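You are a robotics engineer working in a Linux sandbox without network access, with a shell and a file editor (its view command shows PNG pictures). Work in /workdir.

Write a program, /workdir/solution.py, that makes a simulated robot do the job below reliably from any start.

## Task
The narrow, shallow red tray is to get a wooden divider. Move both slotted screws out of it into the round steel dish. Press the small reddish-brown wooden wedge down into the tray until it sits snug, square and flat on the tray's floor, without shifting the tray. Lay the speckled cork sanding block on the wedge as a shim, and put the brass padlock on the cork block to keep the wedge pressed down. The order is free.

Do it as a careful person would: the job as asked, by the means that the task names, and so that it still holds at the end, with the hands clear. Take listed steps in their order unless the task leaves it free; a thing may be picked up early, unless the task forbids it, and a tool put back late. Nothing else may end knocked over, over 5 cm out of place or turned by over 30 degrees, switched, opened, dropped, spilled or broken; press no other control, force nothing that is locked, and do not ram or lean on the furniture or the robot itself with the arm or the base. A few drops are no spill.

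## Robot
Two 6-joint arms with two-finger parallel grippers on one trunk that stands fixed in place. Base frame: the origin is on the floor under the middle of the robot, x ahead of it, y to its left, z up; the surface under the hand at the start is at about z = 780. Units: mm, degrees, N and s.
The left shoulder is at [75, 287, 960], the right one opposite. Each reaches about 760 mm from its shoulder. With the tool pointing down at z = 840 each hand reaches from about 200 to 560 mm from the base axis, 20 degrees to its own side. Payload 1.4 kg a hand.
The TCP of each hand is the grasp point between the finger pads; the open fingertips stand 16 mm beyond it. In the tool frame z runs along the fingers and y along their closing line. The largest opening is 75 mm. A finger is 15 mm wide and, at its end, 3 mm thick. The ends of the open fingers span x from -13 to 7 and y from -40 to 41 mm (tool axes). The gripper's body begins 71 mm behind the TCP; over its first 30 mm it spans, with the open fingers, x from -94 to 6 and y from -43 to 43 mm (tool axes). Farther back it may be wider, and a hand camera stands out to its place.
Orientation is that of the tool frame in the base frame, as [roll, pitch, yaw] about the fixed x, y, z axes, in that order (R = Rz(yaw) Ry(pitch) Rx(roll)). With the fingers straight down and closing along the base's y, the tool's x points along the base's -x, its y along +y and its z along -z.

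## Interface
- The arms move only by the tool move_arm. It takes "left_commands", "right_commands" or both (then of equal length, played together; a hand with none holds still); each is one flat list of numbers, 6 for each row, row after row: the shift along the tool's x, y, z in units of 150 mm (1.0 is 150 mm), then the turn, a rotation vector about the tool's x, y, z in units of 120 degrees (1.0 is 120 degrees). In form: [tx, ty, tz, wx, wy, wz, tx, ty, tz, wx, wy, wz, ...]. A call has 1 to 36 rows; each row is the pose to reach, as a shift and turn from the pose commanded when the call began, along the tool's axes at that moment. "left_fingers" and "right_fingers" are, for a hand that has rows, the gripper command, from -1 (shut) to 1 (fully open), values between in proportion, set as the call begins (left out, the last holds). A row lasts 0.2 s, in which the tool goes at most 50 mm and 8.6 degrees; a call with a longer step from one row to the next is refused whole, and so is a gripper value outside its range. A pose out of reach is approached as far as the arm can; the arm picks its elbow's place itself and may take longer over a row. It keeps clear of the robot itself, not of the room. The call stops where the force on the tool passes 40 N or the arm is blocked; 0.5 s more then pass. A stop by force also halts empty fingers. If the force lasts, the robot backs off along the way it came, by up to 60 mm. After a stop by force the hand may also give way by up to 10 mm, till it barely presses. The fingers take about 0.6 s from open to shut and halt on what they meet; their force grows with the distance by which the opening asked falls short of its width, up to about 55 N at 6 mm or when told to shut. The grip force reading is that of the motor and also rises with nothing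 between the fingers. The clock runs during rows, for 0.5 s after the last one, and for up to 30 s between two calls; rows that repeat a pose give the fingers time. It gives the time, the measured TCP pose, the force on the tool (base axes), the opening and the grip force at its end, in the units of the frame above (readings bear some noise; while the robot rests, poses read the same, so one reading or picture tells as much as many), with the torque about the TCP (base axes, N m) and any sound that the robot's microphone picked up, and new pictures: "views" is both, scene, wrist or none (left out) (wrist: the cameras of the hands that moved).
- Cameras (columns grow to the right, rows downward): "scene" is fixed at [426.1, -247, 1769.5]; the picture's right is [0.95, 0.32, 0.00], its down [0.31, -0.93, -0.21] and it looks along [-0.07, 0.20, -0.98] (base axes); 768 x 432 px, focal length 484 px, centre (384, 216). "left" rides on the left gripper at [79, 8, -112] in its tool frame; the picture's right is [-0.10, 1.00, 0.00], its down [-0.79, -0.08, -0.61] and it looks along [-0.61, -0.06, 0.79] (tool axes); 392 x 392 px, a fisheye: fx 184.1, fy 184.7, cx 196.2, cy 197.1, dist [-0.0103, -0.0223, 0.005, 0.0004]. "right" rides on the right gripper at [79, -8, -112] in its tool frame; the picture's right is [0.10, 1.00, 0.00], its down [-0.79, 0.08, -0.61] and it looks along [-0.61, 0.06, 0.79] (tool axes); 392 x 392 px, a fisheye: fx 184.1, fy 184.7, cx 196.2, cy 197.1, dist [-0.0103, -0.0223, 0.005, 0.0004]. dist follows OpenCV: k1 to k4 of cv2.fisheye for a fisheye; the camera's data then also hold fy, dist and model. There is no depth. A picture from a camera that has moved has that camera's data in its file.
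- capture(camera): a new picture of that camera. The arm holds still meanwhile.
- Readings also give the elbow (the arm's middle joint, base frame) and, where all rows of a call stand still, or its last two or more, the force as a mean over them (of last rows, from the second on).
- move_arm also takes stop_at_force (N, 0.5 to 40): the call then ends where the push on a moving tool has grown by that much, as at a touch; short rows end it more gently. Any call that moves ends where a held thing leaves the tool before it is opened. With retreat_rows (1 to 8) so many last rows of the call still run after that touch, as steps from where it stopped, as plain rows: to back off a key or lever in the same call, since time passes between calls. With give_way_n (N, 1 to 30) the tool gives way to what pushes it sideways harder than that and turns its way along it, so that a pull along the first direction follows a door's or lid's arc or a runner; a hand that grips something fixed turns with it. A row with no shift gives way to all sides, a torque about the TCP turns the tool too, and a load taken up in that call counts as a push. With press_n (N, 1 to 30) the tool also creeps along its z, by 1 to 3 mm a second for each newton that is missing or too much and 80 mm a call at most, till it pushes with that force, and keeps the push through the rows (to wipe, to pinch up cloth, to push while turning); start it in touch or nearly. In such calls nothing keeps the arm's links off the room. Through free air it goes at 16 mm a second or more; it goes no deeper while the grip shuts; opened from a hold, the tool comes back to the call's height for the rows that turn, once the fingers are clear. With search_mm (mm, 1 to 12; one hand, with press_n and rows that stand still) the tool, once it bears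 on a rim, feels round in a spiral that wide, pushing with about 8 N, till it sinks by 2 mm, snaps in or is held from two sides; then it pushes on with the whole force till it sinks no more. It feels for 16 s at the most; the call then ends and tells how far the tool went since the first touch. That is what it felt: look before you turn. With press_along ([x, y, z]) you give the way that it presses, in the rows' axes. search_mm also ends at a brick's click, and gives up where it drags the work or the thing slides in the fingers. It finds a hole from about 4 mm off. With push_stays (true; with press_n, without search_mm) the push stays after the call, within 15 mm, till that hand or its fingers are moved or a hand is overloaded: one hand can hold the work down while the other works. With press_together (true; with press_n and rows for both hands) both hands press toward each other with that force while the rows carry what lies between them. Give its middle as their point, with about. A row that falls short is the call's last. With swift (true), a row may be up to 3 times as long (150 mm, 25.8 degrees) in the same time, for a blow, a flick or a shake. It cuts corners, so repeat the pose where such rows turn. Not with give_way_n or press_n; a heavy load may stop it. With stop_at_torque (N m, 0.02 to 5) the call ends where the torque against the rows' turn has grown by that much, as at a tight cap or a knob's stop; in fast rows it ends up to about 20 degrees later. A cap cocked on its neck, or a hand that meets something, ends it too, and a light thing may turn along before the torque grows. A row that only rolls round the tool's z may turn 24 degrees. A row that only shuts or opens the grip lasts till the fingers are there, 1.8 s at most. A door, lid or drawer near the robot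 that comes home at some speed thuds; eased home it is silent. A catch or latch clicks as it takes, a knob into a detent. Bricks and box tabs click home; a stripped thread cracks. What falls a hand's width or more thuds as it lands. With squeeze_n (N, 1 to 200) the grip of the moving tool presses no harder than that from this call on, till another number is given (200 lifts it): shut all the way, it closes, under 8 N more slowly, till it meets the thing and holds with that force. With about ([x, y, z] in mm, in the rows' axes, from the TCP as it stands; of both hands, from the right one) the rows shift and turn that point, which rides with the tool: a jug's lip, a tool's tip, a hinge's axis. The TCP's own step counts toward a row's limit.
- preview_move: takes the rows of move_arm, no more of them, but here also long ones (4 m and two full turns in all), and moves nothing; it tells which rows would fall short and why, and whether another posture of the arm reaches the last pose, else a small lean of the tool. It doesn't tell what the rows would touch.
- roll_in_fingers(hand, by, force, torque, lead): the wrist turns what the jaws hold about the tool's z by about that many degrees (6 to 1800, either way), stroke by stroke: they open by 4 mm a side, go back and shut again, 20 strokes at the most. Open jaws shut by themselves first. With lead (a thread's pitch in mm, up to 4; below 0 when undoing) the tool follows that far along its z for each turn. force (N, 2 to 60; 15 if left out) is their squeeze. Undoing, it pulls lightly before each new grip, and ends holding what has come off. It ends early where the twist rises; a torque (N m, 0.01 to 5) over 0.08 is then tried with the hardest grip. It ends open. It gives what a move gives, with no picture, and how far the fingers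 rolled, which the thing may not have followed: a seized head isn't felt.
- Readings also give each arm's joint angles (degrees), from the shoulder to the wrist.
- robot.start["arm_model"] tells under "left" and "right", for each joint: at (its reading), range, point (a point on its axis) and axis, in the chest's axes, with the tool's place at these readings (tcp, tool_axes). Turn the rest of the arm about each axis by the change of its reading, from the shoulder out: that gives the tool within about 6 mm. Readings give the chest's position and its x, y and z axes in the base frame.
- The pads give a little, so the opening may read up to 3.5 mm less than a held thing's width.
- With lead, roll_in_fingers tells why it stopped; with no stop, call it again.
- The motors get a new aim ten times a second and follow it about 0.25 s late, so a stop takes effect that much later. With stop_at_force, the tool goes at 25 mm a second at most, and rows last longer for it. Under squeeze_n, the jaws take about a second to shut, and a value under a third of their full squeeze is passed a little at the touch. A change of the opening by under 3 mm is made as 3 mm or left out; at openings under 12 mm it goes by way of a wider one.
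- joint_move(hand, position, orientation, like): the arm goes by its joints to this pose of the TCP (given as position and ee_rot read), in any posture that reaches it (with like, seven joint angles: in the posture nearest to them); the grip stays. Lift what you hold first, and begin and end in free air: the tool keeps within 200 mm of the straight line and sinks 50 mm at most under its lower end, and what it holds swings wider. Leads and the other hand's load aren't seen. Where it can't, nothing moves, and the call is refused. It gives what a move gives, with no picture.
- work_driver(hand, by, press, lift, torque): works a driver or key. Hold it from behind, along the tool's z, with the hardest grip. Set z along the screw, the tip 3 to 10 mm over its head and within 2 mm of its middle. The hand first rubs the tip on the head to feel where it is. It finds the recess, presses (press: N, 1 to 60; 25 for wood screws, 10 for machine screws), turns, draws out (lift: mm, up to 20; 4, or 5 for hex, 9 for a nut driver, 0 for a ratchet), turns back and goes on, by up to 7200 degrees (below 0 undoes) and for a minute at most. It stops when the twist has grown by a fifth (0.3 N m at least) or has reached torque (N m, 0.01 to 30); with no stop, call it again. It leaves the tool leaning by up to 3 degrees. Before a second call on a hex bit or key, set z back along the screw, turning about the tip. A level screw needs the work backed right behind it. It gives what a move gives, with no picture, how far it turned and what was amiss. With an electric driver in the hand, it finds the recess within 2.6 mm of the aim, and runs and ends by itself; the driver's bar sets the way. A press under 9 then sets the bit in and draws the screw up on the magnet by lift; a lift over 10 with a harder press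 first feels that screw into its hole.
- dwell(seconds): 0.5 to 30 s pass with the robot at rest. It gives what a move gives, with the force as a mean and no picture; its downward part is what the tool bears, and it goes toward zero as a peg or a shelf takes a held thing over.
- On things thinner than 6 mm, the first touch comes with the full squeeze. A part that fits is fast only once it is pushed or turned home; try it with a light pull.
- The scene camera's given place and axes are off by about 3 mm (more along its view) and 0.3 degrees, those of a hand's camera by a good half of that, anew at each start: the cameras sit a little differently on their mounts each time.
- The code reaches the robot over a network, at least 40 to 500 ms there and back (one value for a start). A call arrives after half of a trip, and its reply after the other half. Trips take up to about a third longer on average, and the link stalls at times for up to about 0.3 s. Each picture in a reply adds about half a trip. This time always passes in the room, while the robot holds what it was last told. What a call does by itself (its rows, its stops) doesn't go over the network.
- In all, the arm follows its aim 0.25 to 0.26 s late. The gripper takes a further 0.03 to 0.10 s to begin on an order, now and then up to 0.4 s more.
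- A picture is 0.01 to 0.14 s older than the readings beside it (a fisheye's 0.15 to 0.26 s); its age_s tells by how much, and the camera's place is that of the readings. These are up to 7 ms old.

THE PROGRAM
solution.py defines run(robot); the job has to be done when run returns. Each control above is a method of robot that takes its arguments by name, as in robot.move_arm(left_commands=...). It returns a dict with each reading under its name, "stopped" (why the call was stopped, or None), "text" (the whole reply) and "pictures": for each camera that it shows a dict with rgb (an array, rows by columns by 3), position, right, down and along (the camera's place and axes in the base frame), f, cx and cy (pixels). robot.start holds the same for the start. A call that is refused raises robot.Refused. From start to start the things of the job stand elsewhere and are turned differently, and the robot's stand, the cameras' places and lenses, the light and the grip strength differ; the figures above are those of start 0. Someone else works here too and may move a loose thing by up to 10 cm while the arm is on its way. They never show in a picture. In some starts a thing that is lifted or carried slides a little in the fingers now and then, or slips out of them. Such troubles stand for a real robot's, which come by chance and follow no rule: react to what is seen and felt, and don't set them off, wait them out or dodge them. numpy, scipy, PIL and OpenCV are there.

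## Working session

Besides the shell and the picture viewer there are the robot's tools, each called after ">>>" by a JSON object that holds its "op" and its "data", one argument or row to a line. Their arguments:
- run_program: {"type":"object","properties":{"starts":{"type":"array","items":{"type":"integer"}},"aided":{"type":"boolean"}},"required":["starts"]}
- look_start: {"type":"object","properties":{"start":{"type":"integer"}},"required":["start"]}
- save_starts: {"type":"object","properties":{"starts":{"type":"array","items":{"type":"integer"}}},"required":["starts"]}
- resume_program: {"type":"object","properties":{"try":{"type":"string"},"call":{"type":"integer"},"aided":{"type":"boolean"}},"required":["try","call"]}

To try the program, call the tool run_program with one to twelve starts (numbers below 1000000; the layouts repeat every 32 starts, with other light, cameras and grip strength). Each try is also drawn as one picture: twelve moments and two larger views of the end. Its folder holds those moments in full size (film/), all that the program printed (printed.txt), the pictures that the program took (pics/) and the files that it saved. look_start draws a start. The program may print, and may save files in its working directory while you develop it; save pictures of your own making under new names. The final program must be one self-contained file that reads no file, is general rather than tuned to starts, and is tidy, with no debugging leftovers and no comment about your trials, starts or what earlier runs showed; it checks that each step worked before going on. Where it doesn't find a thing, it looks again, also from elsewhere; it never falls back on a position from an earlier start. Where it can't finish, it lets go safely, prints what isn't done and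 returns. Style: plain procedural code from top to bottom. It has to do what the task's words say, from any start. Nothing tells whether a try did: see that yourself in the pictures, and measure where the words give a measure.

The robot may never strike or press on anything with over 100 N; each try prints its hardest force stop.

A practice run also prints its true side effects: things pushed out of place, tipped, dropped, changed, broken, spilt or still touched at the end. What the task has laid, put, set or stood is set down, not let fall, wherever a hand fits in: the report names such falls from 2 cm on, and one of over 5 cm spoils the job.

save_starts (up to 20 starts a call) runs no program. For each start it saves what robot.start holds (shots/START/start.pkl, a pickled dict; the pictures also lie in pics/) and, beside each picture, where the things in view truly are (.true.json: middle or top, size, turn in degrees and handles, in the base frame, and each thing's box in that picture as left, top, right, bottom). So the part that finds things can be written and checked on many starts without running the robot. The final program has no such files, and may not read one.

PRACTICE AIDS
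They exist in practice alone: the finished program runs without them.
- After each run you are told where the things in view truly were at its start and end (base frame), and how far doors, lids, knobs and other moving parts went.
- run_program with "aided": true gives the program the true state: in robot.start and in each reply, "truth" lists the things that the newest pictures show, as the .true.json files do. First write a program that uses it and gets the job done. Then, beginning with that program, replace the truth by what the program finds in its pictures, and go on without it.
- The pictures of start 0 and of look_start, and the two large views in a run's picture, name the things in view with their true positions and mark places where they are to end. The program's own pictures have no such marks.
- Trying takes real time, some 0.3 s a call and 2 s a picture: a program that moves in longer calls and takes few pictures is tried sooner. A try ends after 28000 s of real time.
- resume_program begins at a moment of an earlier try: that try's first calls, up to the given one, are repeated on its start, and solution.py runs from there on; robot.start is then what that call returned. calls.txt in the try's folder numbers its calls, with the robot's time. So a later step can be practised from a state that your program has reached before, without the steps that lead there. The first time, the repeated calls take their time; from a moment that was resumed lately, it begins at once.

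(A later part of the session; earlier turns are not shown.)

```bash
cd /workdir; ls; ls src dev runs; wc -l src/*.py; cat dev/build.sh; cat dev/x_trace.py; cat dev/lg
```

```text
__pycache__
dev
pics
runs
shots
solution.py
src
start0
dev:
build.sh
common.py
err.pkl
kin.py
lg
lib.py
t_clut.py
t_cmd.py
t_crop.py
t_err.py
t_fing.py
t_fric.py
t_fric2.py
t_hand.py
t_k.py
t_lag.py
t_m2.py
t_model.py
t_model2.py
t_mount.py
t_mount2.py
t_over.py
t_pics.py
t_plan.py
t_pos.py
t_scene.py
t_screwlook.py
t_show.py
t_spk.py
x_fric.py
x_pos.py
x_press.py
x_touch.py
x_trace.py

runs:
003_start24
004_start0
005_start1
005_start12
005_start20
005_start24
005_start3
005_start30
006_start1
006_start12
006_start20
006_start30
007_start1
007_start12
007_start30
008_start0
009_start0
010_start0
010_start20
010_start3
011_start0
011_start1

src:
a_geom.py
b_see.py
c_arm.py
d_hand.py
e_map.py
f_plan.py
g_move.py
h_find.py
i_hand.py
j_job.py
  139 src/a_geom.py
  359 src/b_see.py
  133 src/c_arm.py
   49 src/d_hand.py
  155 src/e_map.py
  195 src/f_plan.py
   92 src/g_move.py
   85 src/h_find.py
  152 src/i_hand.py
   70 src/j_job.py
 1429 total
#!/bin/bash
# usage: build.sh tailfile  -> solution.py = src parts + tail
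cd /workdir; cat src/[a-y]_*.py $@ > solution.py; python -m py_compile solution.py && wc -l solution.py


import pickle, traceback
np.set_printoptions(precision=1, suppress=True, linewidth=200)
_N = {'red screw tray': 'tray', 'steel dish': 'dish', 'wood offcut': 'wedge', 'sanding block': 'cork', 'padlock': 'padlock'}
_L = {"n": 0, "truth": None, "log": None, "t": 0, "looks": [], "pic": 0}
def _p(*a):
    print(f"{_L['n']:3d} {_L['t']:5.1f}", *a, file=_L["log"], flush=True)
def _true():
    o = {}
    for t in _L["truth"] or []:
        if t['name'] in _N:
            n = _N[t['name']]; T = pose(t['centre'], t['yaw'])
            o[n] = (T @ pose([0, -13.5, 0.5]) if n == 'padlock' else T, t['tilt'])
    return o
def _f(T): return f"{T[:3,3]} yaw {yaw_of(T):.1f} tilt {tilt_of(T):.1f}"
def trace(world, kind, **d):
    if kind == "fit":
        r = d["result"]; chi = r["change"] @ np.linalg.solve(d["prior"] + 1e-6 * np.eye(len(d["prior"])), r["change"])
        _p("    fit", f"chi {chi:.0f}", r["change"][:6], " ".join(f"{n[:3]}{m[0]:.2f}/{m[1]}" for n, m in r["met"].items()))
    elif kind == "look":
        a = d["arm"]; v = d["view"]; tt = _true()
        errs = " ".join(f"{n[:3]}{np.r_[(v['seen'][n]-tt[n][0])[:3,3], wrap(yaw_of(v['seen'][n])-yaw_of(tt[n][0]), YAW_RANGE[n])]}" for n in v["seen"] if n in tt)
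        _p("   look", _L["pic"], a["hand"][0], true_tool(a)[:3, 3], "gap", a["gap"], "F", a["force"], errs)
        _L["looks"].append(dict(n=_L["n"], pic=_L["pic"], hand=a["hand"], pose=v["pose"], seen=dict(v["seen"]), things=dict(world["things"]), tool=true_tool(a), gap=a["gap"], mount=a["mount"], held=a["held"], in_hand=a.get("in_hand"), lens={k: v[k] for k in ("dist", "focal", "centre")}, jpg=cv2.imencode(".png", v["rgb"].astype(np.uint8))[1], truth=_L["truth"]))
    elif kind == "miss": _p("  miss", d["what"], d["miss"], f"elbow {d['arm']['joints'][2]:.0f}")
    elif kind == "plan":
        P = d["plan"]; T = world["things"][d["name"]]
        if "arm" in P: G = T @ P["grip"]; _p("PLAN", d["name"], f"{P['cost']:.1f}", _f(T), P["arm"]["hand"], f"lean {180-tilt_of(G):.0f} cant {np.degrees(np.arcsin(G[2,1])):.0f}", P["width"], None if P["spot"] is None else _f(P["spot"]))
        else: _p("PLAN none", d["name"], _f(T))
    elif kind == "spot": _p(" spot", d["name"], f"{d['score']:.2f}", d["frame"] is not None and _f(d["frame"]))
    elif kind == "screws": _p(" screws", [f"{s:.2f} {_f(T)}" for s, T in d["found"] if s > .45], [t['centre'] for t in _L["truth"] or [] if t['name'] == 'slotted screw'])
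    elif kind == "screw": _p("   screw", f"{d['score']:.2f}", d["frame"][:3, 3])
    elif kind == "grip": _p(" GRIP gap", d["arm"]["gap"])
    elif kind == "press": _p(" PRESS", d["force"], true_tool(d["arm"])[:3, 3], f"lean {180-tilt_of(true_tool(d['arm'])):.0f}", d["arm"]["force"], *[_f(T[0]) for n, T in _true().items() if n == "tray" and not d["force"]])
    elif kind == "placed": _p(" PLACED", d["name"], d["name"] in world["things"] and _f(world["things"][d["name"]]), list(d["view"]["seen"]))
    else: _p(kind.upper(), {k: (np.round(v, 2) if isinstance(v, (float, np.ndarray)) else v) for k, v in d.items() if k not in ("view", "arm")})
class _Robot:
    def __init__(s, r): s.r = r; s.start = r.start; s.Refused = r.Refused
    def __getattr__(s, name):
        def call(**k):
            rep = getattr(s.r, name)(**k); _L["n"] += 1; _L["t"] = rep.get("t", _L["t"])
            if rep.get("pictures"): _L["pic"] += 1; _L["truth"] = rep.get("truth")
            rep.pop("truth", None)
            if rep.get("stopped"): _p("STOPPED", rep["stopped"])
            for key in rep:
                if "sound" in key and rep[key]: _p("SOUND", key, rep[key])
            return rep
        return call
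_run = run
def run(robot):
    _L["log"] = open("log.txt", "w")
    try: _run(_Robot(robot))
    except Exception: traceback.print_exc(file=_L["log"]); print(traceback.format_exc()[-600:])
    _p("END"); _L["log"].close(); pickle.dump(_L["looks"], open("looks.pkl", "wb")); print("calls", _L["n"], "t", _L["t"])
#!/bin/bash
# lg run_start [pattern] [from] [to]
f=$(ls -d /workdir/runs/$1 | head -1)/log.txt
awk -v a=${3:-0} -v b=${4:-9999} '($1+0>=a && $1+0<=b) || $1 !~ /^[0-9]+$/' $f | grep -E "${2:-PLAN|OUTCOME|STOP|SOUND|PRESS|GRIP|CHECK|spot|Error|File}" | sed -E 's/^ *([0-9]+) +[0-9.]+ /\1 /; s/  +/ /g; s/\[ /[/g; s/ \]/]/g; s/ tilt 0.0//g; s/array//g'"; s/'//g" | cut -c1-${W:-170}
```

```bash
cd /workdir; cat src/a_geom.py src/b_see.py
```

```text
import itertools

import cv2
import numpy as np
from scipy.spatial.transform import Rotation

# Units are mm and degrees. A pose is a 4 x 4 matrix in the base frame.
BENCH = 780.0
UP = np.array([0.0, 0.0, 1.0])


# ---------------------------------------------------------------- geometry

def turn(vector):
    return cv2.Rodrigues(np.radians(np.asarray(vector, float)))[0]


def turn_of(matrix):
    return Rotation.from_matrix(matrix).as_rotvec(degrees=True)


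def pose(position=(0, 0, 0), yaw=0.0, axes=None):
    result = np.eye(4)
    result[:3, :3] = turn(UP * yaw) if axes is None else axes
    result[:3, 3] = position
    return result


def yaw_of(frame):
    return np.degrees(np.arctan2(frame[1, 0] - frame[0, 1], frame[0, 0] + frame[1, 1]))


def wrap(angle, period=360.0):
    return (angle + period / 2) % period - period / 2


def carry(frame, points):
    return np.asarray(points, float) @ frame[:3, :3].T + frame[:3, 3]


def nudged(frame, change):
    """The pose shifted by change[:3] and turned about its own origin by change[3:]."""
    return pose(frame[:3, 3] + change[:3], axes=turn(change[3:]) @ frame[:3, :3])


def lifted(frame, height):
    return pose(frame[:3, 3] + UP * height, axes=frame[:3, :3])


def tilt_of(frame):
    return np.degrees(np.arccos(np.clip(frame[2, 2], -1, 1)))


def apart(frame, other):
    """The level distance between two poses."""
    return np.linalg.norm(frame[:2, 3] - other[:2, 3])


def change_between(old, new):
    return np.r_[new[:3, 3] - old[:3, 3], turn_of(new[:3, :3] @ old[:3, :3].T)]


def unit(vectors):
    return vectors / np.maximum(np.linalg.norm(vectors, axis=-1, keepdims=True), 1e-9)


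# ---------------------------------------------------------------- shapes of the things

def rectangle(length, width, x=0.0, y=0.0):
    return np.array([[-1, -1], [1, -1], [1, 1], [-1, 1]]) * [length / 2, width / 2] + [x, y]


def circle(radius, count=24):
    angles = np.arange(count) * 2 * np.pi / count
    return radius * np.c_[np.cos(angles), np.sin(angles)]


def level(outline, z):
    return np.c_[outline, np.full(len(outline), float(z))]


def solid(outline, low, high):
    """A convex prism as the half spaces normal . point <= offset."""
    along = unit(np.roll(outline, -1, 0) - outline)
    sides = np.c_[along[:, 1], -along[:, 0], np.zeros(len(outline))]
    return np.vstack([sides, UP, -UP]), np.r_[(sides[:, :2] * outline).sum(1), high, -low]


def edge_pieces(start, end, face, other_face, crease, step, trim=1.0):
    """An edge cut in pieces: middle, half length, both faces' normals, and whether it shows inside the outline."""
    length = np.linalg.norm(end - start)
    count = max(1, int(round((length - 2 * trim) / step)))
    half = (end - start) / length * (length - 2 * trim) / count / 2
    first = start + (end - start) / length * trim
    return [np.r_[first + half * (2 * i + 1), half, face, other_face, crease] for i in range(count)]


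def prism(outline, height, step, rounding=0.0, creases=False, blur=0.7):
    """A shape with upright sides. Blur is by how many pixels a piece of its edges may be misjudged."""
    sides, trim = solid(outline, 0, 0)[0][:-2], 1 + rounding
    top, foot = level(outline, height / 2), level(outline, -height / 2)
    edges = []
    for i in range(len(outline)):
        j = (i + 1) % len(outline)
        edges += edge_pieces(top[i], top[j], sides[i], UP, creases, step, trim)
        edges += edge_pieces(foot[i], foot[j], sides[i], -UP, creases, step, trim)
        edges += edge_pieces(foot[j], top[j], sides[i], sides[j], creases, step, trim)
    return {"outline": outline, "height": height, "edges": np.array(edges), "corners": np.vstack([top, foot]),
            "solids": [solid(outline, -height / 2, height / 2)], "rounding": rounding, "blur": blur}


def make_shapes():
    tray = prism(rectangle(130, 70), 12, 8, rounding=1.0)
    tray["solids"] = [solid(rectangle(130, 70), -6, -2)]
    for wall in (rectangle(130, 3, 0, 33.5), rectangle(130, 3, 0, -33.5),
                 rectangle(3, 70, 63.5, 0), rectangle(3, 70, -63.5, 0)):
        tray["solids"].append(solid(wall, -6, 6))

    dish = prism(circle(55), 20, 14)
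    rim = dish["edges"][dish["edges"][:, 11] > 0.5]
    rim[:, 6:9], rim[:, 9:12] = UP + 0.01 * rim[:, 6:9], 0.01 * rim[:, 6:9] - UP
    dish.update(edges=rim, corners=level(circle(55), 10))

    wedge = prism(np.array([[-29, -22.5], [21, -11.5], [29, 17.5], [-17, 22.5]]), 18, 6, creases=True)

    cork = prism(rectangle(110, 62), 30, 11, rounding=4.0, blur=1.3)

    padlock = prism(rectangle(40, 35), 15, 6, rounding=2.5, blur=0.9)
    bow = np.radians(np.arange(0, 181, 30))
    padlock["shackle"] = level(np.vstack([[[12, 21], [12, 26], [-12, 21], [-12, 26]],
                                          np.c_[12 * np.cos(bow), 30 + 12 * np.sin(bow)]]), 0)
    padlock["solids"].append(solid(rectangle(32, 28, 0, 31), -4, 4))

    screw = prism(circle(5, 6), 13, 6)
    screw["rings"] = [level(circle(radius, 12), z) for radius, z in ((5, 6.5), (2, 3), (2, -6.5))]
    return {"tray": tray, "dish": dish, "wedge": wedge, "cork": cork, "padlock": padlock, "screw": screw}


SHAPES = make_shapes()


# ---------------------------------------------------------------- pictures

FINE = (3, 2, 2, 1.5, 1.5)
COARSE = (12, 9, 7, 5, 5, 4) + FINE


def project(view, points):
    """Pixels of points given in the base frame."""
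    frame = view["pose"]
    x, y, z = np.moveaxis((np.asarray(points, float) - frame[:3, 3]) @ frame[:3, :3], -1, 0)
    if view["dist"] is None:
        scale = 1 / np.maximum(z, 1e-3)
    else:
        radius = np.hypot(x, y) + 1e-9
        angle = np.arctan2(radius, z)
        scale = angle * np.polyval(np.r_[view["dist"][::-1], 1], np.minimum(angle, 1.6) ** 2) / radius
    return np.stack([x * scale, y * scale], -1) * view["focal"] + view["centre"]


def rays(view, pixels):
    """Directions in the base frame along which pixels look."""
    flat = (np.asarray(pixels, float) - view["centre"]) / view["focal"]
    if view["dist"] is None:
        local = np.concatenate([flat, np.ones(flat.shape[:-1] + (1,))], -1)
    else:
        radius = np.linalg.norm(flat, axis=-1, keepdims=True)
        angle = radius
        for _ in range(6):
            angle = radius / np.polyval(np.r_[view["dist"][::-1], 1], np.minimum(angle, 1.6) ** 2)
        local = np.concatenate([unit(flat) * np.sin(angle), np.cos(angle)], -1)
    return unit(local @ view["pose"][:3, :3].T)


def on_plane(view, pixels, z):
    origin, ways = view["pose"][:3, 3], rays(view, pixels)
    return origin + ways * ((z - origin[2]) / np.minimum(ways[..., 2:], -1e-3))


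def sample(image, pixels):
    flat = np.clip(pixels, -10, 5000).astype(np.float32).reshape(-1, pixels.shape[-2], 2)
    values = cv2.remap(image, flat, None, cv2.INTER_LINEAR)
    return values.reshape(pixels.shape[:-1] + image.shape[2:])


def ramp(values, zero, one):
    return np.clip((values - zero) / (one - zero), 0, 1)


def bench_grid(step, z=BENCH):
    x, y = np.meshgrid(np.arange(150, 800, step), np.arange(-560, 560, step))
    return np.stack([x, y, np.full(x.shape, z)], -1).astype(float)


def speckle_of(rgb):
    """How much the brightness varies in all directions at once. Wood grain and edges vary in one only."""
    down, right = np.gradient(cv2.GaussianBlur(np.log(rgb.mean(-1) + 20), (0, 0), 0.7))
    limit = np.minimum(1, 0.05 / (np.hypot(down, right) + 1e-6)) ** 2
    a, b, c = [cv2.GaussianBlur(part * limit, (0, 0), 1.6) for part in (right * right, right * down, down * down)]
    return np.sqrt(np.maximum((a + c) / 2 - np.hypot((a - c) / 2, b), 0))


def lens_of(picture, frame=None):
    if frame is None:
        frame = pose(picture["position"], axes=np.array([picture[k] for k in ("right", "down", "along")]).T)
    return {"pose": frame, "dist": None if picture.get("dist") is None else np.asarray(picture["dist"], float),
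            "focal": np.array([picture["f"], picture.get("fy", picture["f"])], float),
            "centre": np.array([picture["cx"], picture["cy"]], float) - 0.5}


def make_view(picture, frame=None, covered=None):
    """A picture with its colours taken relative to the bench's wood, and a map of likeness for each material."""
    view = lens_of(picture, frame)
    rgb = view["rgb"] = np.asarray(picture["rgb"], np.float32)
    rows, columns = np.indices(rgb.shape[:2])
    free = np.ones(rgb.shape[:2], bool)
    if view["dist"] is not None:
        free = np.hypot(columns - view["centre"][0], rows - view["centre"][1]) < min(rgb.shape[:2]) / 2 - 5
    if covered is not None:
        free &= ~covered
    view["free"] = free.astype(np.float32)

    smooth = cv2.GaussianBlur(rgb, (0, 0), 0.8)
    logs = np.log(smooth + 8)
    red, yellow = logs[..., 0] - logs[..., 1], logs[..., 1] - logs[..., 2]
    spots = on_plane(view, np.stack([columns, rows], -1), BENCH)
    wood = free & (abs(spots[..., 0] - 550) < 350) & (abs(spots[..., 1]) < 500)
    wood &= (red > 0.06) & (red < 0.32) & (yellow > 0.1) & (yellow < 0.42) & (smooth[..., 0] > 50)
    bench = np.median(smooth[wood], 0) if wood.sum() > 200 else np.array([170.0, 140.0, 108.0])

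    light = logs.mean(-1) - np.log(bench + 8).mean()
    red, yellow = red - np.log((bench[0] + 8) / (bench[1] + 8)), yellow - np.log((bench[1] + 8) / (bench[2] + 8))
    rose, rich = red - 0.6 * yellow, yellow + 0.6 * red
    plain = (wood & (abs(rose) < 0.035) & (abs(rich) < 0.1)).astype(np.float32)
    share = cv2.blur(plain, (81, 81)) + 0.05
    rose, rich = [(tint - cv2.blur(tint * plain, (81, 81)) / share).astype(np.float32) for tint in (rose, rich)]
    speckle = speckle_of(rgb)
    speckle = ramp(speckle - 1.3 * np.median(speckle[plain > 0] if plain.any() else 0.006), 0.005, 0.012)
    lit = ramp(light, -1.4, -0.9)
    steel = ramp(rich, -0.12, -0.24) * ramp(abs(rose), 0.2, 0.1) * ramp(rich, -0.65, -0.5)
    view["like"] = {
        "tray": ramp(rose, 0.3, 0.55) * lit,
        "dish": steel * lit,
        "wedge": ramp(rose, 0.02, 0.05) * ramp(rose, 0.4, 0.25) * ramp(rich, -0.14, -0.06) * lit,
        "cork": np.maximum(ramp(rich, 0.04, 0.12), speckle * ramp(rich, -0.1, -0.03)) * ramp(rose, 0.3, 0.2) * lit,
        "padlock": np.maximum(ramp(rose, -0.035, -0.075) * ramp(rich, -0.3, -0.2) * lit,
                              ramp(smooth[..., :2].min(-1), 225, 245)),
        "shackle": steel,
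        "screw": ramp(smooth / bench @ [-0.45, -0.55, 1] / ((smooth / bench).mean(-1) + 0.05), 0, 0.4).astype(np.float32),
        "bench": plain}
    mix = np.array([[1 / 3, 1 / 3, 1 / 3], [4, -6.4, 2.4], [1.2, 0.8, -2]])
    view["colour"] = (cv2.GaussianBlur(rgb, (0, 0), 0.6) / bench @ mix.T).astype(np.float32)
    return view


def hidden(points, eye, name, things):
    """Which of the points have another thing between them and the eye."""
    blocked = np.zeros(len(points), bool)
    for other, frame in things.items():
        if other == name:
            continue
        inverse = np.linalg.inv(frame)
        start = carry(inverse, eye)
        ways = carry(inverse, points) - start
        for normals, offsets in SHAPES[other]["solids"]:
            slope, room = ways @ normals.T, offsets + 1.0 - normals @ start
            at = room / np.where(abs(slope) < 1e-9, 1e-9, slope)
            enter = np.where(slope < 0, at, 0).max(1)
            leave = np.where(slope >= 0, at, 1).min(1)
            blocked |= (enter < leave) & (enter < 0.99)
    return blocked


def seen_edges(view, name, frame, things):
    """The pieces of a thing's edges that the view shows: places, pixels, half lengths, outward normals,
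    and which of them are on its outline."""
    shape, eye = SHAPES[name], view["pose"][:3, 3]
    edges = shape["edges"]
    towards = carry(np.linalg.inv(frame), eye) - edges[:, :3]
    faces = edges[:, 6:9] + edges[:, 9:12]
    first, second = (towards * edges[:, 6:9]).sum(1) > 0, (towards * edges[:, 9:12]).sum(1) > 0
    outward = unit(np.cross(edges[:, 3:6], towards))
    outward *= np.where((outward * faces).sum(1) < 0, -1, 1)[:, None]
    middles = edges[:, :3] + shape["rounding"] * (outward - faces)
    points = carry(frame, middles)
    pixels = project(view, points)
    half = project(view, carry(frame, middles + edges[:, 3:6])) - pixels
    normal = unit(half[:, ::-1] * [1, -1])
    normal *= np.where(((project(view, carry(frame, middles + outward)) - pixels) * normal).sum(1) < 0, -1, 1)[:, None]
    keep = ((first ^ second) | (first & second & (edges[:, 12] > 0))) & (np.linalg.norm(half, axis=1) > 0.15)
    keep[keep] = ~hidden(points[keep], eye, name, things)
    return points[keep], pixels[keep], half[keep], normal[keep], (first ^ second)[keep]


def profiles(view, image, pixels, half, normal, offsets):
    """The image's values across each piece of edge, and where the view is free there."""
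    along = np.array([-0.8, -0.4, 0, 0.4, 0.8])
    spots = (pixels[:, None, None] + half[:, None, None] * along[:, None, None]
             + normal[:, None, None] * offsets[:, None])
    return sample(image, spots).mean(1), sample(view["free"], spots).min(1) > 0.99


def region_offsets(view, name, pixels, half, normal, reach):
    """How far along its normal the thing's material ends at each piece, with a weight."""
    offsets = np.arange(-reach - 4, reach + 4.1)
    like, free = profiles(view, view["like"][name], pixels, half, normal, offsets)
    sums, seen = np.cumsum(like, 1), np.cumsum(free, 1)
    step = (2 * sums[:, 4:-4] - sums[:, :-8] - sums[:, 8:]) / 4 * (seen[:, 8:] - seen[:, :-8] == 8)
    best = (step * np.exp(-0.5 * (offsets[4:-4] / reach) ** 2)).argmax(1)
    return offsets[4:-4][best] + 0.5, ramp(step[np.arange(len(best)), best], 0.15, 0.6), free.mean(1) > 0.5


def edge_offsets(view, pixels, half, normal, reach):
    """How far along its normal the colour steps at each piece, with a weight that is zero where no edge is seen."""
    offsets = np.arange(-reach - 1.25, reach + 1.3, 0.25)
    colour, free = profiles(view, view["colour"], pixels, half, normal, offsets)
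    offsets, strength, free = offsets[3:-3], np.linalg.norm(colour[:, 6:] - colour[:, :-6], axis=-1), free.all(1)
    peak = np.zeros(strength.shape, bool)
    peak[:, 1:-1] = (strength[:, 1:-1] >= strength[:, :-2]) & (strength[:, 1:-1] > strength[:, 2:])
    merit = peak * np.sqrt(strength) * np.exp(-0.5 * (offsets / reach) ** 2)
    best, rows = np.clip(merit.argmax(1), 1, len(offsets) - 2), np.arange(len(pixels))
    before, top, after = strength[rows, best - 1], strength[rows, best], strength[rows, best + 1]
    fine = np.clip(0.5 * (before - after) / np.minimum(before - 2 * top + after, -1e-6), -1, 1)
    return offsets[best] + 0.25 * fine, ramp(top, 0.04, 0.2) * (merit.max(1) > 0) * free, free


def pixel_slopes(view, points, normal):
    """Pixels that a point moves along its normal for each mm along x, y and z."""
    moved = project(view, points[:, None] + 0.1 * np.eye(3)) - project(view, points)[:, None]
    return (moved * normal[:, None]).sum(-1) / 0.1


def fit(view, things, names, doubt, pivot=None, held=None, shifts=None, reaches=FINE):
    """Moves the camera about pivot, and the named things, until their edges lie on the picture's.

    Doubt is the covariance of these changes, six for the camera and six for each thing. The held thing moves with
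    the camera. Shifts are pixels by which things are already known to be off. Gives the new view and things, the
    changes with the doubt that remains, and for each thing the share of its visible edges that were met and how
    many these are.
    """
    firmness = np.linalg.inv(doubt + 1e-6 * np.eye(len(doubt)))
    anchor = pose(view["pose"][:3, 3] if pivot is None else pivot)
    change = np.zeros(len(doubt))
    now, placed, met = dict(view), dict(things), {name: (0.0, 0) for name in names}
    targets = {n: project(view, carry(things[n], SHAPES[n]["corners"].mean(0))) + s for n, s in (shifts or {}).items()}
    for reach in [None] * 2 * bool(targets) + list(reaches):
        known, pull = firmness.copy(), -firmness @ change
        for index, name in enumerate(names):
            if reach is None:
                if name not in targets:
                    continue
                points, normal = carry(placed[name], [SHAPES[name]["corners"].mean(0)] * 2), np.eye(2)
                miss, weight = targets[name] - project(now, points[0]), np.full(2, 0.3)
            else:
                points, pixels, half, normal, outline = seen_edges(now, name, placed[name], placed)
                if not len(points):
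                    continue
                if reach > 4:
                    miss, weight, free = region_offsets(now, name, pixels, half, normal, reach)
                    weight = weight * outline / 2 ** 2
                else:
                    miss, weight, free = edge_offsets(now, pixels, half, normal, reach)
                    blur = SHAPES[name]["blur"]
                    met[name] = (((abs(miss) < 0.3 + blur) * np.sqrt(weight)).sum() / max(free.sum(), 1), free.sum())
                    weight = weight / blur ** 2
                weight = weight * np.minimum(np.linalg.norm(half, axis=1) / 2, 1) / (1 + (miss / (0.5 * reach)) ** 2) ** 2
            slope = pixel_slopes(now, points, normal)
            rows = np.zeros((len(points), len(change)))
            rows[:, 6 * index + 6:6 * index + 12] = np.c_[slope, np.radians(np.cross(points - placed[name][:3, 3], slope))]
            if name != held:
                rows[:, :6] = -np.c_[slope, np.radians(np.cross(points - anchor[:3, 3] - change[:3], slope))]
            known += (rows.T * weight) @ rows
            pull += (rows.T * weight) @ miss
        change += np.linalg.solve(known, pull)
        motion = nudged(anchor, change[:6]) @ np.linalg.inv(anchor)
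        now["pose"] = motion @ view["pose"]
        for index, name in enumerate(names):
            placed[name] = nudged(things[name], change[6 * index + 6:6 * index + 12])
            if name == held:
                placed[name] = motion @ placed[name]
    return {"view": now, "things": placed, "change": change, "doubt": np.linalg.inv(known), "met": met}


def spread(*deviations):
    return np.diag(np.concatenate(deviations) ** 2.0)


def likeness(view, name, frame, things, shifts):
    """How well the thing fits the picture, from 0 to about 1, at each of these shifts in pixels."""
    points, pixels, half, normal, outline = seen_edges(view, name, frame, things)
    if outline.sum() < 4:
        return np.zeros(len(shifts))

    def mean_at(image, spots, least):
        spots = spots + shifts[:, None]
        free = sample(view["free"], spots)
        return (sample(image, spots) * free).sum(1) / np.maximum(free.sum(1), least * spots.shape[1])

    shape = SHAPES[name]
    top = level(shape["outline"][::max(1, len(shape["outline"]) // 8)], shape["height"] / 2)
    face = carry(frame, np.vstack([top * [k, k, 1] for k in (0.25, 0.6)] + [(top + np.roll(top, 1, 0)) * [0.35, 0.35, 0.5]]))
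    face = face[~hidden(face, view["pose"][:3, 3], name, things)]
    like = view["like"][name]
    within = mean_at(like, np.vstack([(pixels - 1.5 * normal)[outline], project(view, face)]), 0.5)
    around = mean_at(like, (pixels + 2.5 * normal)[outline], 0.5)
    spots = pixels + shifts[:, None]
    step = np.linalg.norm(sample(view["colour"], spots + normal) - sample(view["colour"], spots - normal), axis=-1)
    free = sample(view["free"], spots)
    edges = (ramp(step, 0.04, 0.25) * free).sum(1) / np.maximum(free.sum(1), 0.5 * len(pixels))
    score = 0.6 * (within - around) + 0.4 * edges
    if name == "padlock":
        score = 0.75 * score + 0.25 * mean_at(view["like"]["shackle"], project(view, carry(frame, shape["shackle"])), 0.5)
    return score


def pixel_grid(reach, step=1.0):
    line = np.arange(-round(reach / step), round(reach / step) + 1) * step
    return np.stack(np.meshgrid(line, line), -1).reshape(-1, 2)


def best_shift(view, name, frame, things, reach):
    shifts = pixel_grid(reach, max(1.0, reach / 12))
    scores = likeness(view, name, frame, things, shifts)
    shifts = shifts[scores.argmax()] + pixel_grid(2, 0.5)
    scores = likeness(view, name, frame, things, shifts)
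    return scores.max(), shifts[scores.argmax()]


def blobs(view, name, z, near, radius, count):
    """Places on the plane z where a patch of the thing's colour and size stands out."""
    grid = bench_grid(3, z)
    pixels = project(view, grid)
    like = sample(view["like"][name] * view["free"], pixels)
    size = max(3.0, np.sqrt(cv2.contourArea(SHAPES[name]["outline"].astype(np.float32))) / 3)
    score = cv2.GaussianBlur(like, (0, 0), 0.3 * size) - cv2.GaussianBlur(like, (0, 0), 0.8 * size)
    if near is not None:
        score[np.linalg.norm(grid[..., :2] - near[:2], axis=-1) > radius] = 0
    peaks = (score == cv2.dilate(score, np.ones((int(size) | 1, int(size) | 1)))) & (score > 0.08)
    return grid[peaks][np.argsort(-score[peaks])[:count]]


FLAT = np.array([1, 1, 0, 0, 0, 1.0])
YAW_RANGE = {"tray": 180, "dish": 1, "wedge": 360, "cork": 180, "padlock": 360}


def search(view, name, things, near=None, radius=0.0, floor=BENCH):
    """Likely poses for a thing that lies flat on the plane floor, each with its likeness."""
    z = floor + SHAPES[name]["height"] / 2
    found = []
    for spot in blobs(view, name, z, near, radius, 6):
        middle = project(view, spot)
        scale = view["focal"][0] / np.linalg.norm(spot - view["pose"][:3, 3])
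        reach = scale * (9 if name in ("wedge", "padlock") else 18)
        shifts = pixel_grid(reach, max(1.0, reach / 6))
        trials = []
        for yaw in range(0, YAW_RANGE[name], 10):
            scores = likeness(view, name, pose(spot, yaw), things, shifts)
            trials.append((scores.max(), pose(on_plane(view, middle + shifts[scores.argmax()], z), yaw)))
        for score, frame in sorted(trials, key=lambda trial: -trial[0])[:5]:
            if score > 0.25:
                frame = fit(view, {**things, name: frame}, [name], spread(np.zeros(6), 10 * FLAT),
                            reaches=(5, 5) + FINE)["things"][name]
                found.append((likeness(view, name, frame, things, np.zeros((1, 2)))[0], frame))
    return found


def screw_at(spot, floor, axis=None):
    """A screw that stands head up on the plane floor, or lies there with its head towards the yaw axis."""
    if axis is None:
        return pose([spot[0], spot[1], floor + 6.5])
    return pose([spot[0], spot[1], floor + 3.4], axes=turn(UP * axis) @ turn([0, 77, 0]))


def match_screw(view, frame, reach):
    """Shifts a screw's pose, by up to reach mm on its level, to where its outline fits the picture best."""
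    middle = project(view, frame[:3, 3])
    step = 0.4 * view["focal"][0] / np.linalg.norm(frame[:3, 3] - view["pose"][:3, 3])
    head, neck, tip = [(project(view, carry(frame, ring)) - middle) / step + 30 for ring in SHAPES["screw"]["rings"]]
    outline = np.zeros((61, 61), np.float32)
    for part in (np.vstack([head, neck]), np.vstack([neck, tip])):
        cv2.fillConvexPoly(outline, cv2.convexHull((16 * part).round().astype(np.int32)), 1, shift=4)
    outline = cv2.GaussianBlur(outline, (0, 0), 1 / step)
    slack = int(reach / 0.4)
    spots = middle + step * pixel_grid(30 + slack).reshape(61 + 2 * slack, -1, 2)
    patch = sample(view["like"]["screw"] * view["free"], spots)
    scores = cv2.matchTemplate(patch, outline, cv2.TM_CCOEFF_NORMED)
    scores *= ramp(cv2.matchTemplate(patch, outline - outline.mean(), cv2.TM_CCORR) / outline.var() / outline.size, 0.1, 0.4)
    _, score, _, best = cv2.minMaxLoc(scores)
    return score, pose(on_plane(view, middle + step * (np.array(best) - slack), frame[2, 3]), axes=frame[:3, :3])


def search_screw(view, spot, floor, reach):
    """The best of the ways in which a screw may rest near this spot, and how well it fits."""
    standing = screw_at(spot, floor)
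    score, frame = match_screw(view, standing, reach)
    trials = [(score + 0.03, frame), match_screw(view, standing @ pose(axes=turn([180, 0, 0])), reach)]
    trials += [match_screw(view, screw_at(spot, floor, axis), reach) for axis in range(0, 360, 15)]
    return max(trials, key=lambda trial: trial[0])
```

```bash
cd /workdir; cat src/c_arm.py src/d_hand.py src/e_map.py
```

```text
# ---------------------------------------------------------------- the arms

SHOULDER_OUT, UPPER_ARM, FOREARM, WRIST_LINK = 20.0, 264.0, 252.2, 73.7
WRIST_TO_TCP = np.array([44.0, 0.0, 166.5])
BACKLASH = 0.16
STIFFNESS = np.radians([80, 80, 80, 10, 10, 10])  # N m for each degree by which a joint trails its aim


def joints_for(arm, frames):
    """Joint angles for tool poses (azimuth, shoulder, elbow, pitch, swing, roll) and the reach to spare."""
    frames = np.asarray(frames).reshape(-1, 4, 4)
    wrist = frames[:, :3, 3] - frames[:, :3, :3] @ WRIST_TO_TCP - arm["base"]
    azimuth = np.arctan2(wrist[:, 1], wrist[:, 0])
    local = Rotation.from_rotvec(-azimuth[:, None] * UP) * Rotation.from_matrix(frames[:, :3, :3])
    pitch, swing, roll = local.as_euler("YXZ").T
    pitch = pitch % (2 * np.pi)
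    out = np.hypot(wrist[:, 0], wrist[:, 1]) - SHOULDER_OUT - WRIST_LINK * np.sin(pitch)
    rise = wrist[:, 2] - WRIST_LINK * np.cos(pitch)
    span = np.hypot(out, rise)
    elbow = np.arccos(np.clip((span ** 2 - UPPER_ARM ** 2 - FOREARM ** 2) / (2 * UPPER_ARM * FOREARM), -1, 1))
    shoulder = np.arctan2(out, rise) - np.arctan2(FOREARM * np.sin(elbow), UPPER_ARM + FOREARM * np.cos(elbow))
    joints = np.degrees(np.c_[azimuth, shoulder, elbow, pitch - shoulder - elbow, swing, roll])
    spare = np.min([UPPER_ARM + FOREARM - span, 3 * (101 - joints[:, 3]), 3 * (joints[:, 3] + 74),
                    2 * (116 - abs(joints[:, 5])), 2 * (155 - joints[:, 2])], 0)
    return joints, spare


def links_at(arm, joints):
    """The tool's pose at these joint angles, each joint's axis, and a point on it."""
    axes, point, spins, points = np.eye(3), arm["base"], [], []
    links = ([SHOULDER_OUT, 0, 0], UP * UPPER_ARM, UP * FOREARM, UP * WRIST_LINK, np.zeros(3), WRIST_TO_TCP)
    for angle, index, link in zip(joints, (2, 1, 1, 1, 0, 2), links):
        spins.append(axes[:, index])
        points.append(point)
        axes = axes @ turn(np.eye(3)[index] * angle)
        point = point + axes @ link
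    return pose(point, axes=axes), np.array(spins), np.array(points)


def tool_at(arm, joints):
    return links_at(arm, joints)[0]


def slopes_at(arm, joints):
    """How the tool shifts and turns for a degree of each joint."""
    tool, spins, points = links_at(arm, joints)
    return np.c_[np.radians(np.cross(spins, tool[:3, 3] - points)), spins].T


def tool_pose(position, heading, lean):
    """Fingers down, the camera behind them as seen along heading, and the tips leaning that way by lean."""
    return pose(position, axes=turn(UP * heading) @ turn([0, 180 - lean, 0]))


def play_at(joints):
    """How far each joint trails its aim. The shoulder's friction grows with its load."""
    return np.array([0.15 + BACKLASH, 0.45 + 0.5 * np.sin(np.radians(max(joints[1], 0))), 0.3, 0.22, 0.28, 0.27])


def note_readings(arm, reply, turned_at=None):
    """Takes the joints from a reply. The first joint's link trails its motor by the backlash."""
    hand = arm["hand"]
    axes = Rotation.from_euler("xyz", reply[hand + "_ee_rot"], degrees=True).as_matrix()
    joints = joints_for(arm, pose(reply[hand + "_position"], axes=axes))[0][0]
    link = arm.get("joints", joints)[0] if turned_at is None else turned_at
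    joints[0] = np.clip(link, joints[0] - BACKLASH, joints[0] + BACKLASH)
    arm.update(joints=joints, read=tool_at(arm, joints), gap=reply[hand + "_finger_gap"],
               force=np.array(reply.get(hand + "_mean force", reply[hand + "_wrist_force"])))


def new_arm(start, hand):
    base = np.array(start["arm_model"][hand]["point"][0]) * [1, 1, 0] + start["chest position"]
    arm = {"hand": hand, "base": base, "lag": np.zeros(6), "held": None}
    note_readings(arm, start)
    return arm


def send(robot, arm, aims, hold=2, fingers=None, **options):
    """Plays joint aims as rows, and keeps track of how far each joint's aim is ahead of it."""
    hand = arm["hand"]
    path = [arm["joints"] + arm["lag"]]
    for aim in aims:
        step = change_between(tool_at(arm, path[-1]), tool_at(arm, aim))
        parts = int(max(np.linalg.norm(step[:3]) / 40, np.linalg.norm(step[3:]) / 7)) + 1
        path += list(np.linspace(path[-1], aim, parts + 1)[1:])
    path += [path[-1]] * hold
    if fingers is not None:
        options[hand + "_fingers"] = float(np.clip(fingers / 37.5 - 1, -1, 1))
    done, reply = 0, {"stopped": None}
    while done < len(path) - 1 and not reply["stopped"]:
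        origin, rows = np.linalg.inv(tool_at(arm, path[done])), []
        for aim in path[done + 1:done + 33]:
            local = origin @ tool_at(arm, aim)
            rows += [*(local[:3, 3] / 150), *(turn_of(local[:3, :3]) / 120)]
        done += len(rows) // 6
        reply = robot.move_arm(**{hand + "_commands": [float(value) for value in rows]},
                               **{**options, "views": options.get("views", "none") if done == len(path) - 1 else "none"})
    far = [aim[0] for aim in path[1:] if abs(aim[0] - path[-1][0]) > 1]
    note_readings(arm, reply, far[-1] if far and not reply["stopped"] else None)
    arm["lag"] = np.zeros(6) if reply["stopped"] else path[-1] - arm["joints"]
    return reply


def follow(robot, arm, frames, touching=False, **options):
    """Takes the tool's reading through these poses, aiming each joint ahead by what its friction holds back."""
    path = joints_for(arm, frames)[0]
    now, way, aims = arm["joints"], np.zeros(6), []
    for joints in path:
        moving = abs(joints - now) > 0.06
        way, now = np.where(moving, np.sign(joints - now), way), np.where(moving, joints, now)
        aims.append(now + way * play_at(joints))
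    before = arm["joints"]
    reply = send(robot, arm, aims, **options)
    if not (reply["stopped"] or touching):
        # What the joints that slid trail beyond their friction is a drift of the aim, mostly a shift.
        slid = (way != 0) & ((abs(arm["joints"] - before) > 0.2) | (np.ptp(path, axis=0) > 1))
        to_joints = np.linalg.inv(slopes_at(arm, arm["joints"]))
        drift = to_joints @ np.diag([1.2, 1.2, 1.2, 0.1, 0.1, 0.1]) ** 2 @ to_joints.T
        play = way * play_at(arm["joints"])
        noise = drift[np.ix_(slid, slid)] + 0.2 ** 2 * np.eye(slid.sum())
        arm["lag"] -= drift[:, slid] @ np.linalg.solve(noise, (arm["lag"] - play)[slid])
        arm["lag"][slid] = np.clip(arm["lag"], play - 0.6, play + 0.6)[slid]
    return reply


def give_of(arm):
    """How far each joint's aim has to be ahead for a newton of push straight down, and the mm that the tool would
    sink by that in free air. Merely aiming the tool lower would let the soft wrist skid."""
    sinking = -slopes_at(arm, arm["joints"])[2]
    give = np.degrees(sinking) / 1000 / STIFFNESS
    return give, sinking @ give


# ---------------------------------------------------------------- the hands' cameras

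# Sections of a finger in the tool frame: z, x of its back edge, thickness.
FINGER = np.array([[16, -4.5, 3.2], [14, -5.6, 4.0], [10, -9.5, 4.5], [6, -12.7, 5.3], [2.5, -16.2, 5.9],
                   [-2.5, -19.5, 6.8], [-7, -22.1, 7.5], [-11, -24.7, 8.7], [-15, -26.9, 10.2], [-19.5, -29.9, 12.2],
                   [-24, -33.1, 14.0], [-28, -35.4, 15.8], [-36, -40, 19.1], [-44, -44.6, 22.5], [-56, -52, 26], [-71, -60, 27]])
FINGER_FRONT = 5.0


def finger_corners(gap, side):
    """For each section of one finger its corners: inner back, inner front, outer front, outer back."""
    z, back, thick = FINGER.T
    front, inner = np.full(len(z), FINGER_FRONT), np.full(len(z), gap / 2)
    return np.stack([np.c_[x, side * y, z] for x, y in
                     ((back, inner), (front, inner), (front, inner + thick), (back, inner + 0.3 * thick))], 1)


def open_fingers():
    edges = []
    for side in (1, -1):
        corners = finger_corners(75, side)
        for line in (corners[:12, 0], corners[:14, 2]):
            for start, end in zip(line, line[1:]):
                edges += edge_pieces(start, end, [1, 0, 0], [-1, 0, 0], False, 100, 0)
    return {"edges": np.array(edges), "corners": np.zeros((1, 3)), "solids": [], "rounding": 0.0, "blur": 0.5}


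SHAPES["fingers"] = open_fingers()


def camera_mount(picture, tool):
    """Where the camera sits on the tool, from the outline of the open fingers in its picture."""
    view = fit(make_view(picture), {"fingers": tool}, ["fingers"], spread([2, 2, 2, 0.2, 0.2, 0.2], np.zeros(6)),
               reaches=(4,) + FINE)["view"]
    return np.linalg.inv(tool) @ view["pose"]


def hand_view(picture, tool, mount, gap):
    """The view of a hand's camera, with the hand's own parts masked."""
    lens = lens_of(picture, mount)
    covered = np.zeros(np.shape(picture["rgb"])[:2], np.uint8)
    for side in (1, -1):
        pixels = project(lens, finger_corners(gap, side))
        for near, far in zip(pixels, pixels[1:]):
            cv2.fillConvexPoly(covered, cv2.convexHull(np.vstack([near, far]).round().astype(np.int32)), 1)
    covered[int(project(lens, [-5, 0, -58])[1]):] = 1
    return make_view(picture, tool @ mount, cv2.dilate(covered, np.ones((3, 3))) > 0)


# ---------------------------------------------------------------- the map

# The map holds the things' poses, the scene camera's pose and each arm's error, with one covariance for them all.
# An arm's error is made of offsets of its joints, a shift in the tool frame, a shift and a turn of its base,
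# and a remainder that wanders as the arm changes its posture.
THINGS = ("tray", "dish", "cork", "wedge", "padlock")
ARM_DOUBT = np.array([0.1, 0.5, 0.5, 2.5, 1.2, 0.85, 1, 1, 4.6, 9.5, 2, 2, 0.5, 0.5, 0.5, 1, 1, 1, 0.3, 0.3, 0.3])
WANDER = np.repeat([1.0, 0.37], 3)
SLOTS = dict(zip(("scene", "left", "right") + THINGS, np.split(np.arange(78), [6, 27, 48, 54, 60, 66, 72])))
SLIDING = spread([0.7, 0.1, 0.7, 0.15, 0.8, 0.15])  # how a held thing may move in the tool frame between two looks
ROUGH = np.array([12, 12, 0, 0, 0, 10.0])
TRAY_FLOOR = DISH_FLOOR = BENCH + 4
RESTS_ON = {"screw": "tray", "wedge": "tray", "cork": "wedge", "padlock": "cork"}
RESTS_AT = {"screw": TRAY_FLOOR, "wedge": TRAY_FLOOR, "cork": TRAY_FLOOR + 18, "padlock": TRAY_FLOOR + 48}


def new_world(robot):
    start = robot.start
    world = {"robot": robot, "arms": {}, "things": {}, "scene": lens_of(start["pictures"]["scene"])["pose"],
             "other screws": [], "screws in dish": 0, "mistakes": [], "done": set(),
             "doubt": spread([3, 3, 5, 0.3, 0.3, 0.3], ARM_DOUBT, ARM_DOUBT, np.zeros(30))}
    for hand in ("left", "right"):
        arm = world["arms"][hand] = new_arm(start, hand)
        arm.update(mount=camera_mount(start["pictures"][hand], arm["read"]), error=np.zeros(21), seen_at=arm["joints"])
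    return world


def error_slopes(arm, joints):
    """How each part of an arm's error moves its tool."""
    tool, zero, one = tool_at(arm, joints), np.zeros((3, 3)), np.eye(3)
    lever = np.radians(np.cross(one, tool[:3, 3] - arm["base"])).T
    return np.hstack([slopes_at(arm, joints), np.block([[tool[:3, :3], one, lever], [zero, zero, one]]), np.eye(6)])


def true_tool(arm):
    return nudged(arm["read"], error_slopes(arm, arm["joints"]) @ arm["error"])


def reading_for(arm, frame):
    """What the arm has to read for its tool to be truly at this pose."""
    reading = frame
    for _ in range(3):
        error = error_slopes(arm, joints_for(arm, reading)[0][0]) @ arm["error"]
        reading = pose(frame[:3, 3] - error[:3], axes=turn(-error[3:]) @ frame[:3, :3])
    return reading


def enter(world, name, frame, deviations=ROUGH):
    """Puts a thing on the map, forgetting where it was."""
    world["things"][name] = frame
    if name in SLOTS:
        slot = SLOTS[name]
        world["doubt"][slot] = world["doubt"][:, slot] = 0
        world["doubt"][slot, slot] = np.square(deviations)


def is_within(frame, other, name, margin=0.0):
    """Whether the pose is over the outline of the named thing, which lies at other."""
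    spot = carry(np.linalg.inv(other), frame[:3, 3])
    return cv2.pointPolygonTest(SHAPES[name]["outline"].astype(np.float32), spot[:2].tolist(), True) > -margin


def expected_shift(world, view, camera, pivot, name):
    """The covariance, in pixels, of where a thing shows in the view."""
    points = np.tile(world["things"][name][:3, 3], (2, 1))
    slope = pixel_slopes(view, points, np.eye(2))
    rows = -np.c_[slope, np.radians(np.cross(points - pivot, slope))] @ camera
    rows[:, SLOTS[name][:3]] += slope
    return rows @ world["doubt"] @ rows.T + 2.0 ** 2 * np.eye(2)


def is_in_view(view, name, things):
    """Whether enough of a thing would show, near and steeply enough, to tell where it is."""
    way = view["pose"][:3, 3] - things[name][:3, 3]
    distance = np.linalg.norm(way)
    if view["dist"] is not None and (distance > 400 or way[2] < 0.2 * distance):
        return False
    pixels = seen_edges(view, name, things[name], things)[1]
    return len(pixels) >= 8 and sample(view["free"], pixels).sum() >= 7


def observe(world, view, camera, pivot, held=None):
    """Corrects the map by a view. Camera tells how the map's unknowns move that view about pivot, and held names a
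    thing that moves with it. Gives the corrected view, with the poses of the things that it confirms."""
    things = {name: world["things"][name] for name in THINGS if name in world["things"]}
    shifts, moved = {}, set()
    for name, frame in things.items():
        if not is_in_view(view, name, things):
            continue
        doubt = 16 * np.eye(2) if name == held else expected_shift(world, view, camera, pivot, name)
        score, shift = best_shift(view, name, frame, things, min(30, 3.5 * np.sqrt(np.linalg.eigvalsh(doubt)[1])))
        if score > 0.42:
            shifts[name] = shift
    while shifts:
        names = list(shifts)
        rows = np.vstack([camera] + [np.eye(78)[SLOTS[name]] for name in names])
        prior = rows @ world["doubt"] @ rows.T + spread(*[[0.2, 0.2, 0.15, 0.07, 0.07, 0.15]] * (len(names) + 1))
        result = fit(view, things, names, prior, pivot, held, shifts, COARSE)
        trace(world, "fit", view=view, result=result, prior=prior, shifts=dict(shifts))
        surprise = result["change"] * np.linalg.solve(prior, result["change"])
        worst = min(names, key=lambda name: result["met"][name][0])
        if result["met"][worst][0] > 0.5:
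            if surprise.sum() < 50 or moved >= set(names):
                break
            worst = max(set(names) - moved, key=lambda name: surprise.reshape(-1, 6)[names.index(name) + 1].sum())
        if worst in moved:
            del shifts[worst]
        else:
            moved.add(worst)
            world["doubt"][SLOTS[worst], SLOTS[worst]] += (np.full(6, 4) if worst == held else 4 * FLAT) ** 2
    else:
        return {**view, "seen": {}}

    gain = world["doubt"] @ rows.T @ np.linalg.inv(prior)
    world["doubt"] -= gain @ (prior - result["doubt"]) @ gain.T
    world["doubt"] = (world["doubt"] + world["doubt"].T) / 2
    change = gain @ result["change"]
    world["scene"] = nudged(world["scene"], change[SLOTS["scene"]])
    for hand, arm in world["arms"].items():
        arm["error"] = arm["error"] + change[SLOTS[hand]]
    for name in set(THINGS) & set(world["things"]):
        world["things"][name] = nudged(world["things"][name], change[SLOTS[name]])
        world["doubt"][SLOTS[name], SLOTS[name]] += (0.2 * FLAT) ** 2 * (name in names)
    return {**result["view"], "seen": {name: result["things"][name] for name in names}}


def look_from_above(world, picture=None):
    picture = picture or world["robot"].capture(camera="scene")["pictures"]["scene"]
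    view = make_view(picture, world["scene"])
    return {**observe(world, view, np.eye(78)[SLOTS["scene"]], world["scene"][:3, 3]), "picture": picture}


def look(world, arm, picture=None):
    """Corrects the map, and the pose of what the hand holds, by a picture of that hand's camera."""
    hand = arm["hand"]
    picture = picture or world["robot"].capture(camera=hand)["pictures"][hand]
    travelled = np.linalg.norm((arm["joints"] - arm["seen_at"]) * [1, 1, 0.7, 0.5, 0.7, 0.5])
    world["doubt"][SLOTS[hand][-6:], SLOTS[hand][-6:]] += WANDER ** 2 * (travelled / 50 + 0.1)
    arm["seen_at"] = arm["joints"]
    camera = np.zeros((6, 78))
    camera[:, SLOTS[hand]] = error_slopes(arm, arm["joints"])
    tool = true_tool(arm)
    held, axes = arm["held"], np.kron(np.eye(2), tool[:3, :3])
    if held in THINGS:
        enter(world, held, tool @ arm["in_hand"])
        world["doubt"][np.ix_(SLOTS[held], SLOTS[held])] = axes @ (arm["slack"] + SLIDING) @ axes.T
    view = observe(world, hand_view(picture, tool, arm["mount"], arm["gap"]), camera, tool[:3, 3], held)
    if held in view["seen"]:
        arm["in_hand"] = arm["mount"] @ np.linalg.inv(view["pose"]) @ view["seen"][held]
        arm["slack"] = axes.T @ world["doubt"][np.ix_(SLOTS[held], SLOTS[held])] @ axes
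    world["things"].pop(held, None)
    trace(world, "look", arm=arm, view=view)
    return {**view, "picture": picture}
```

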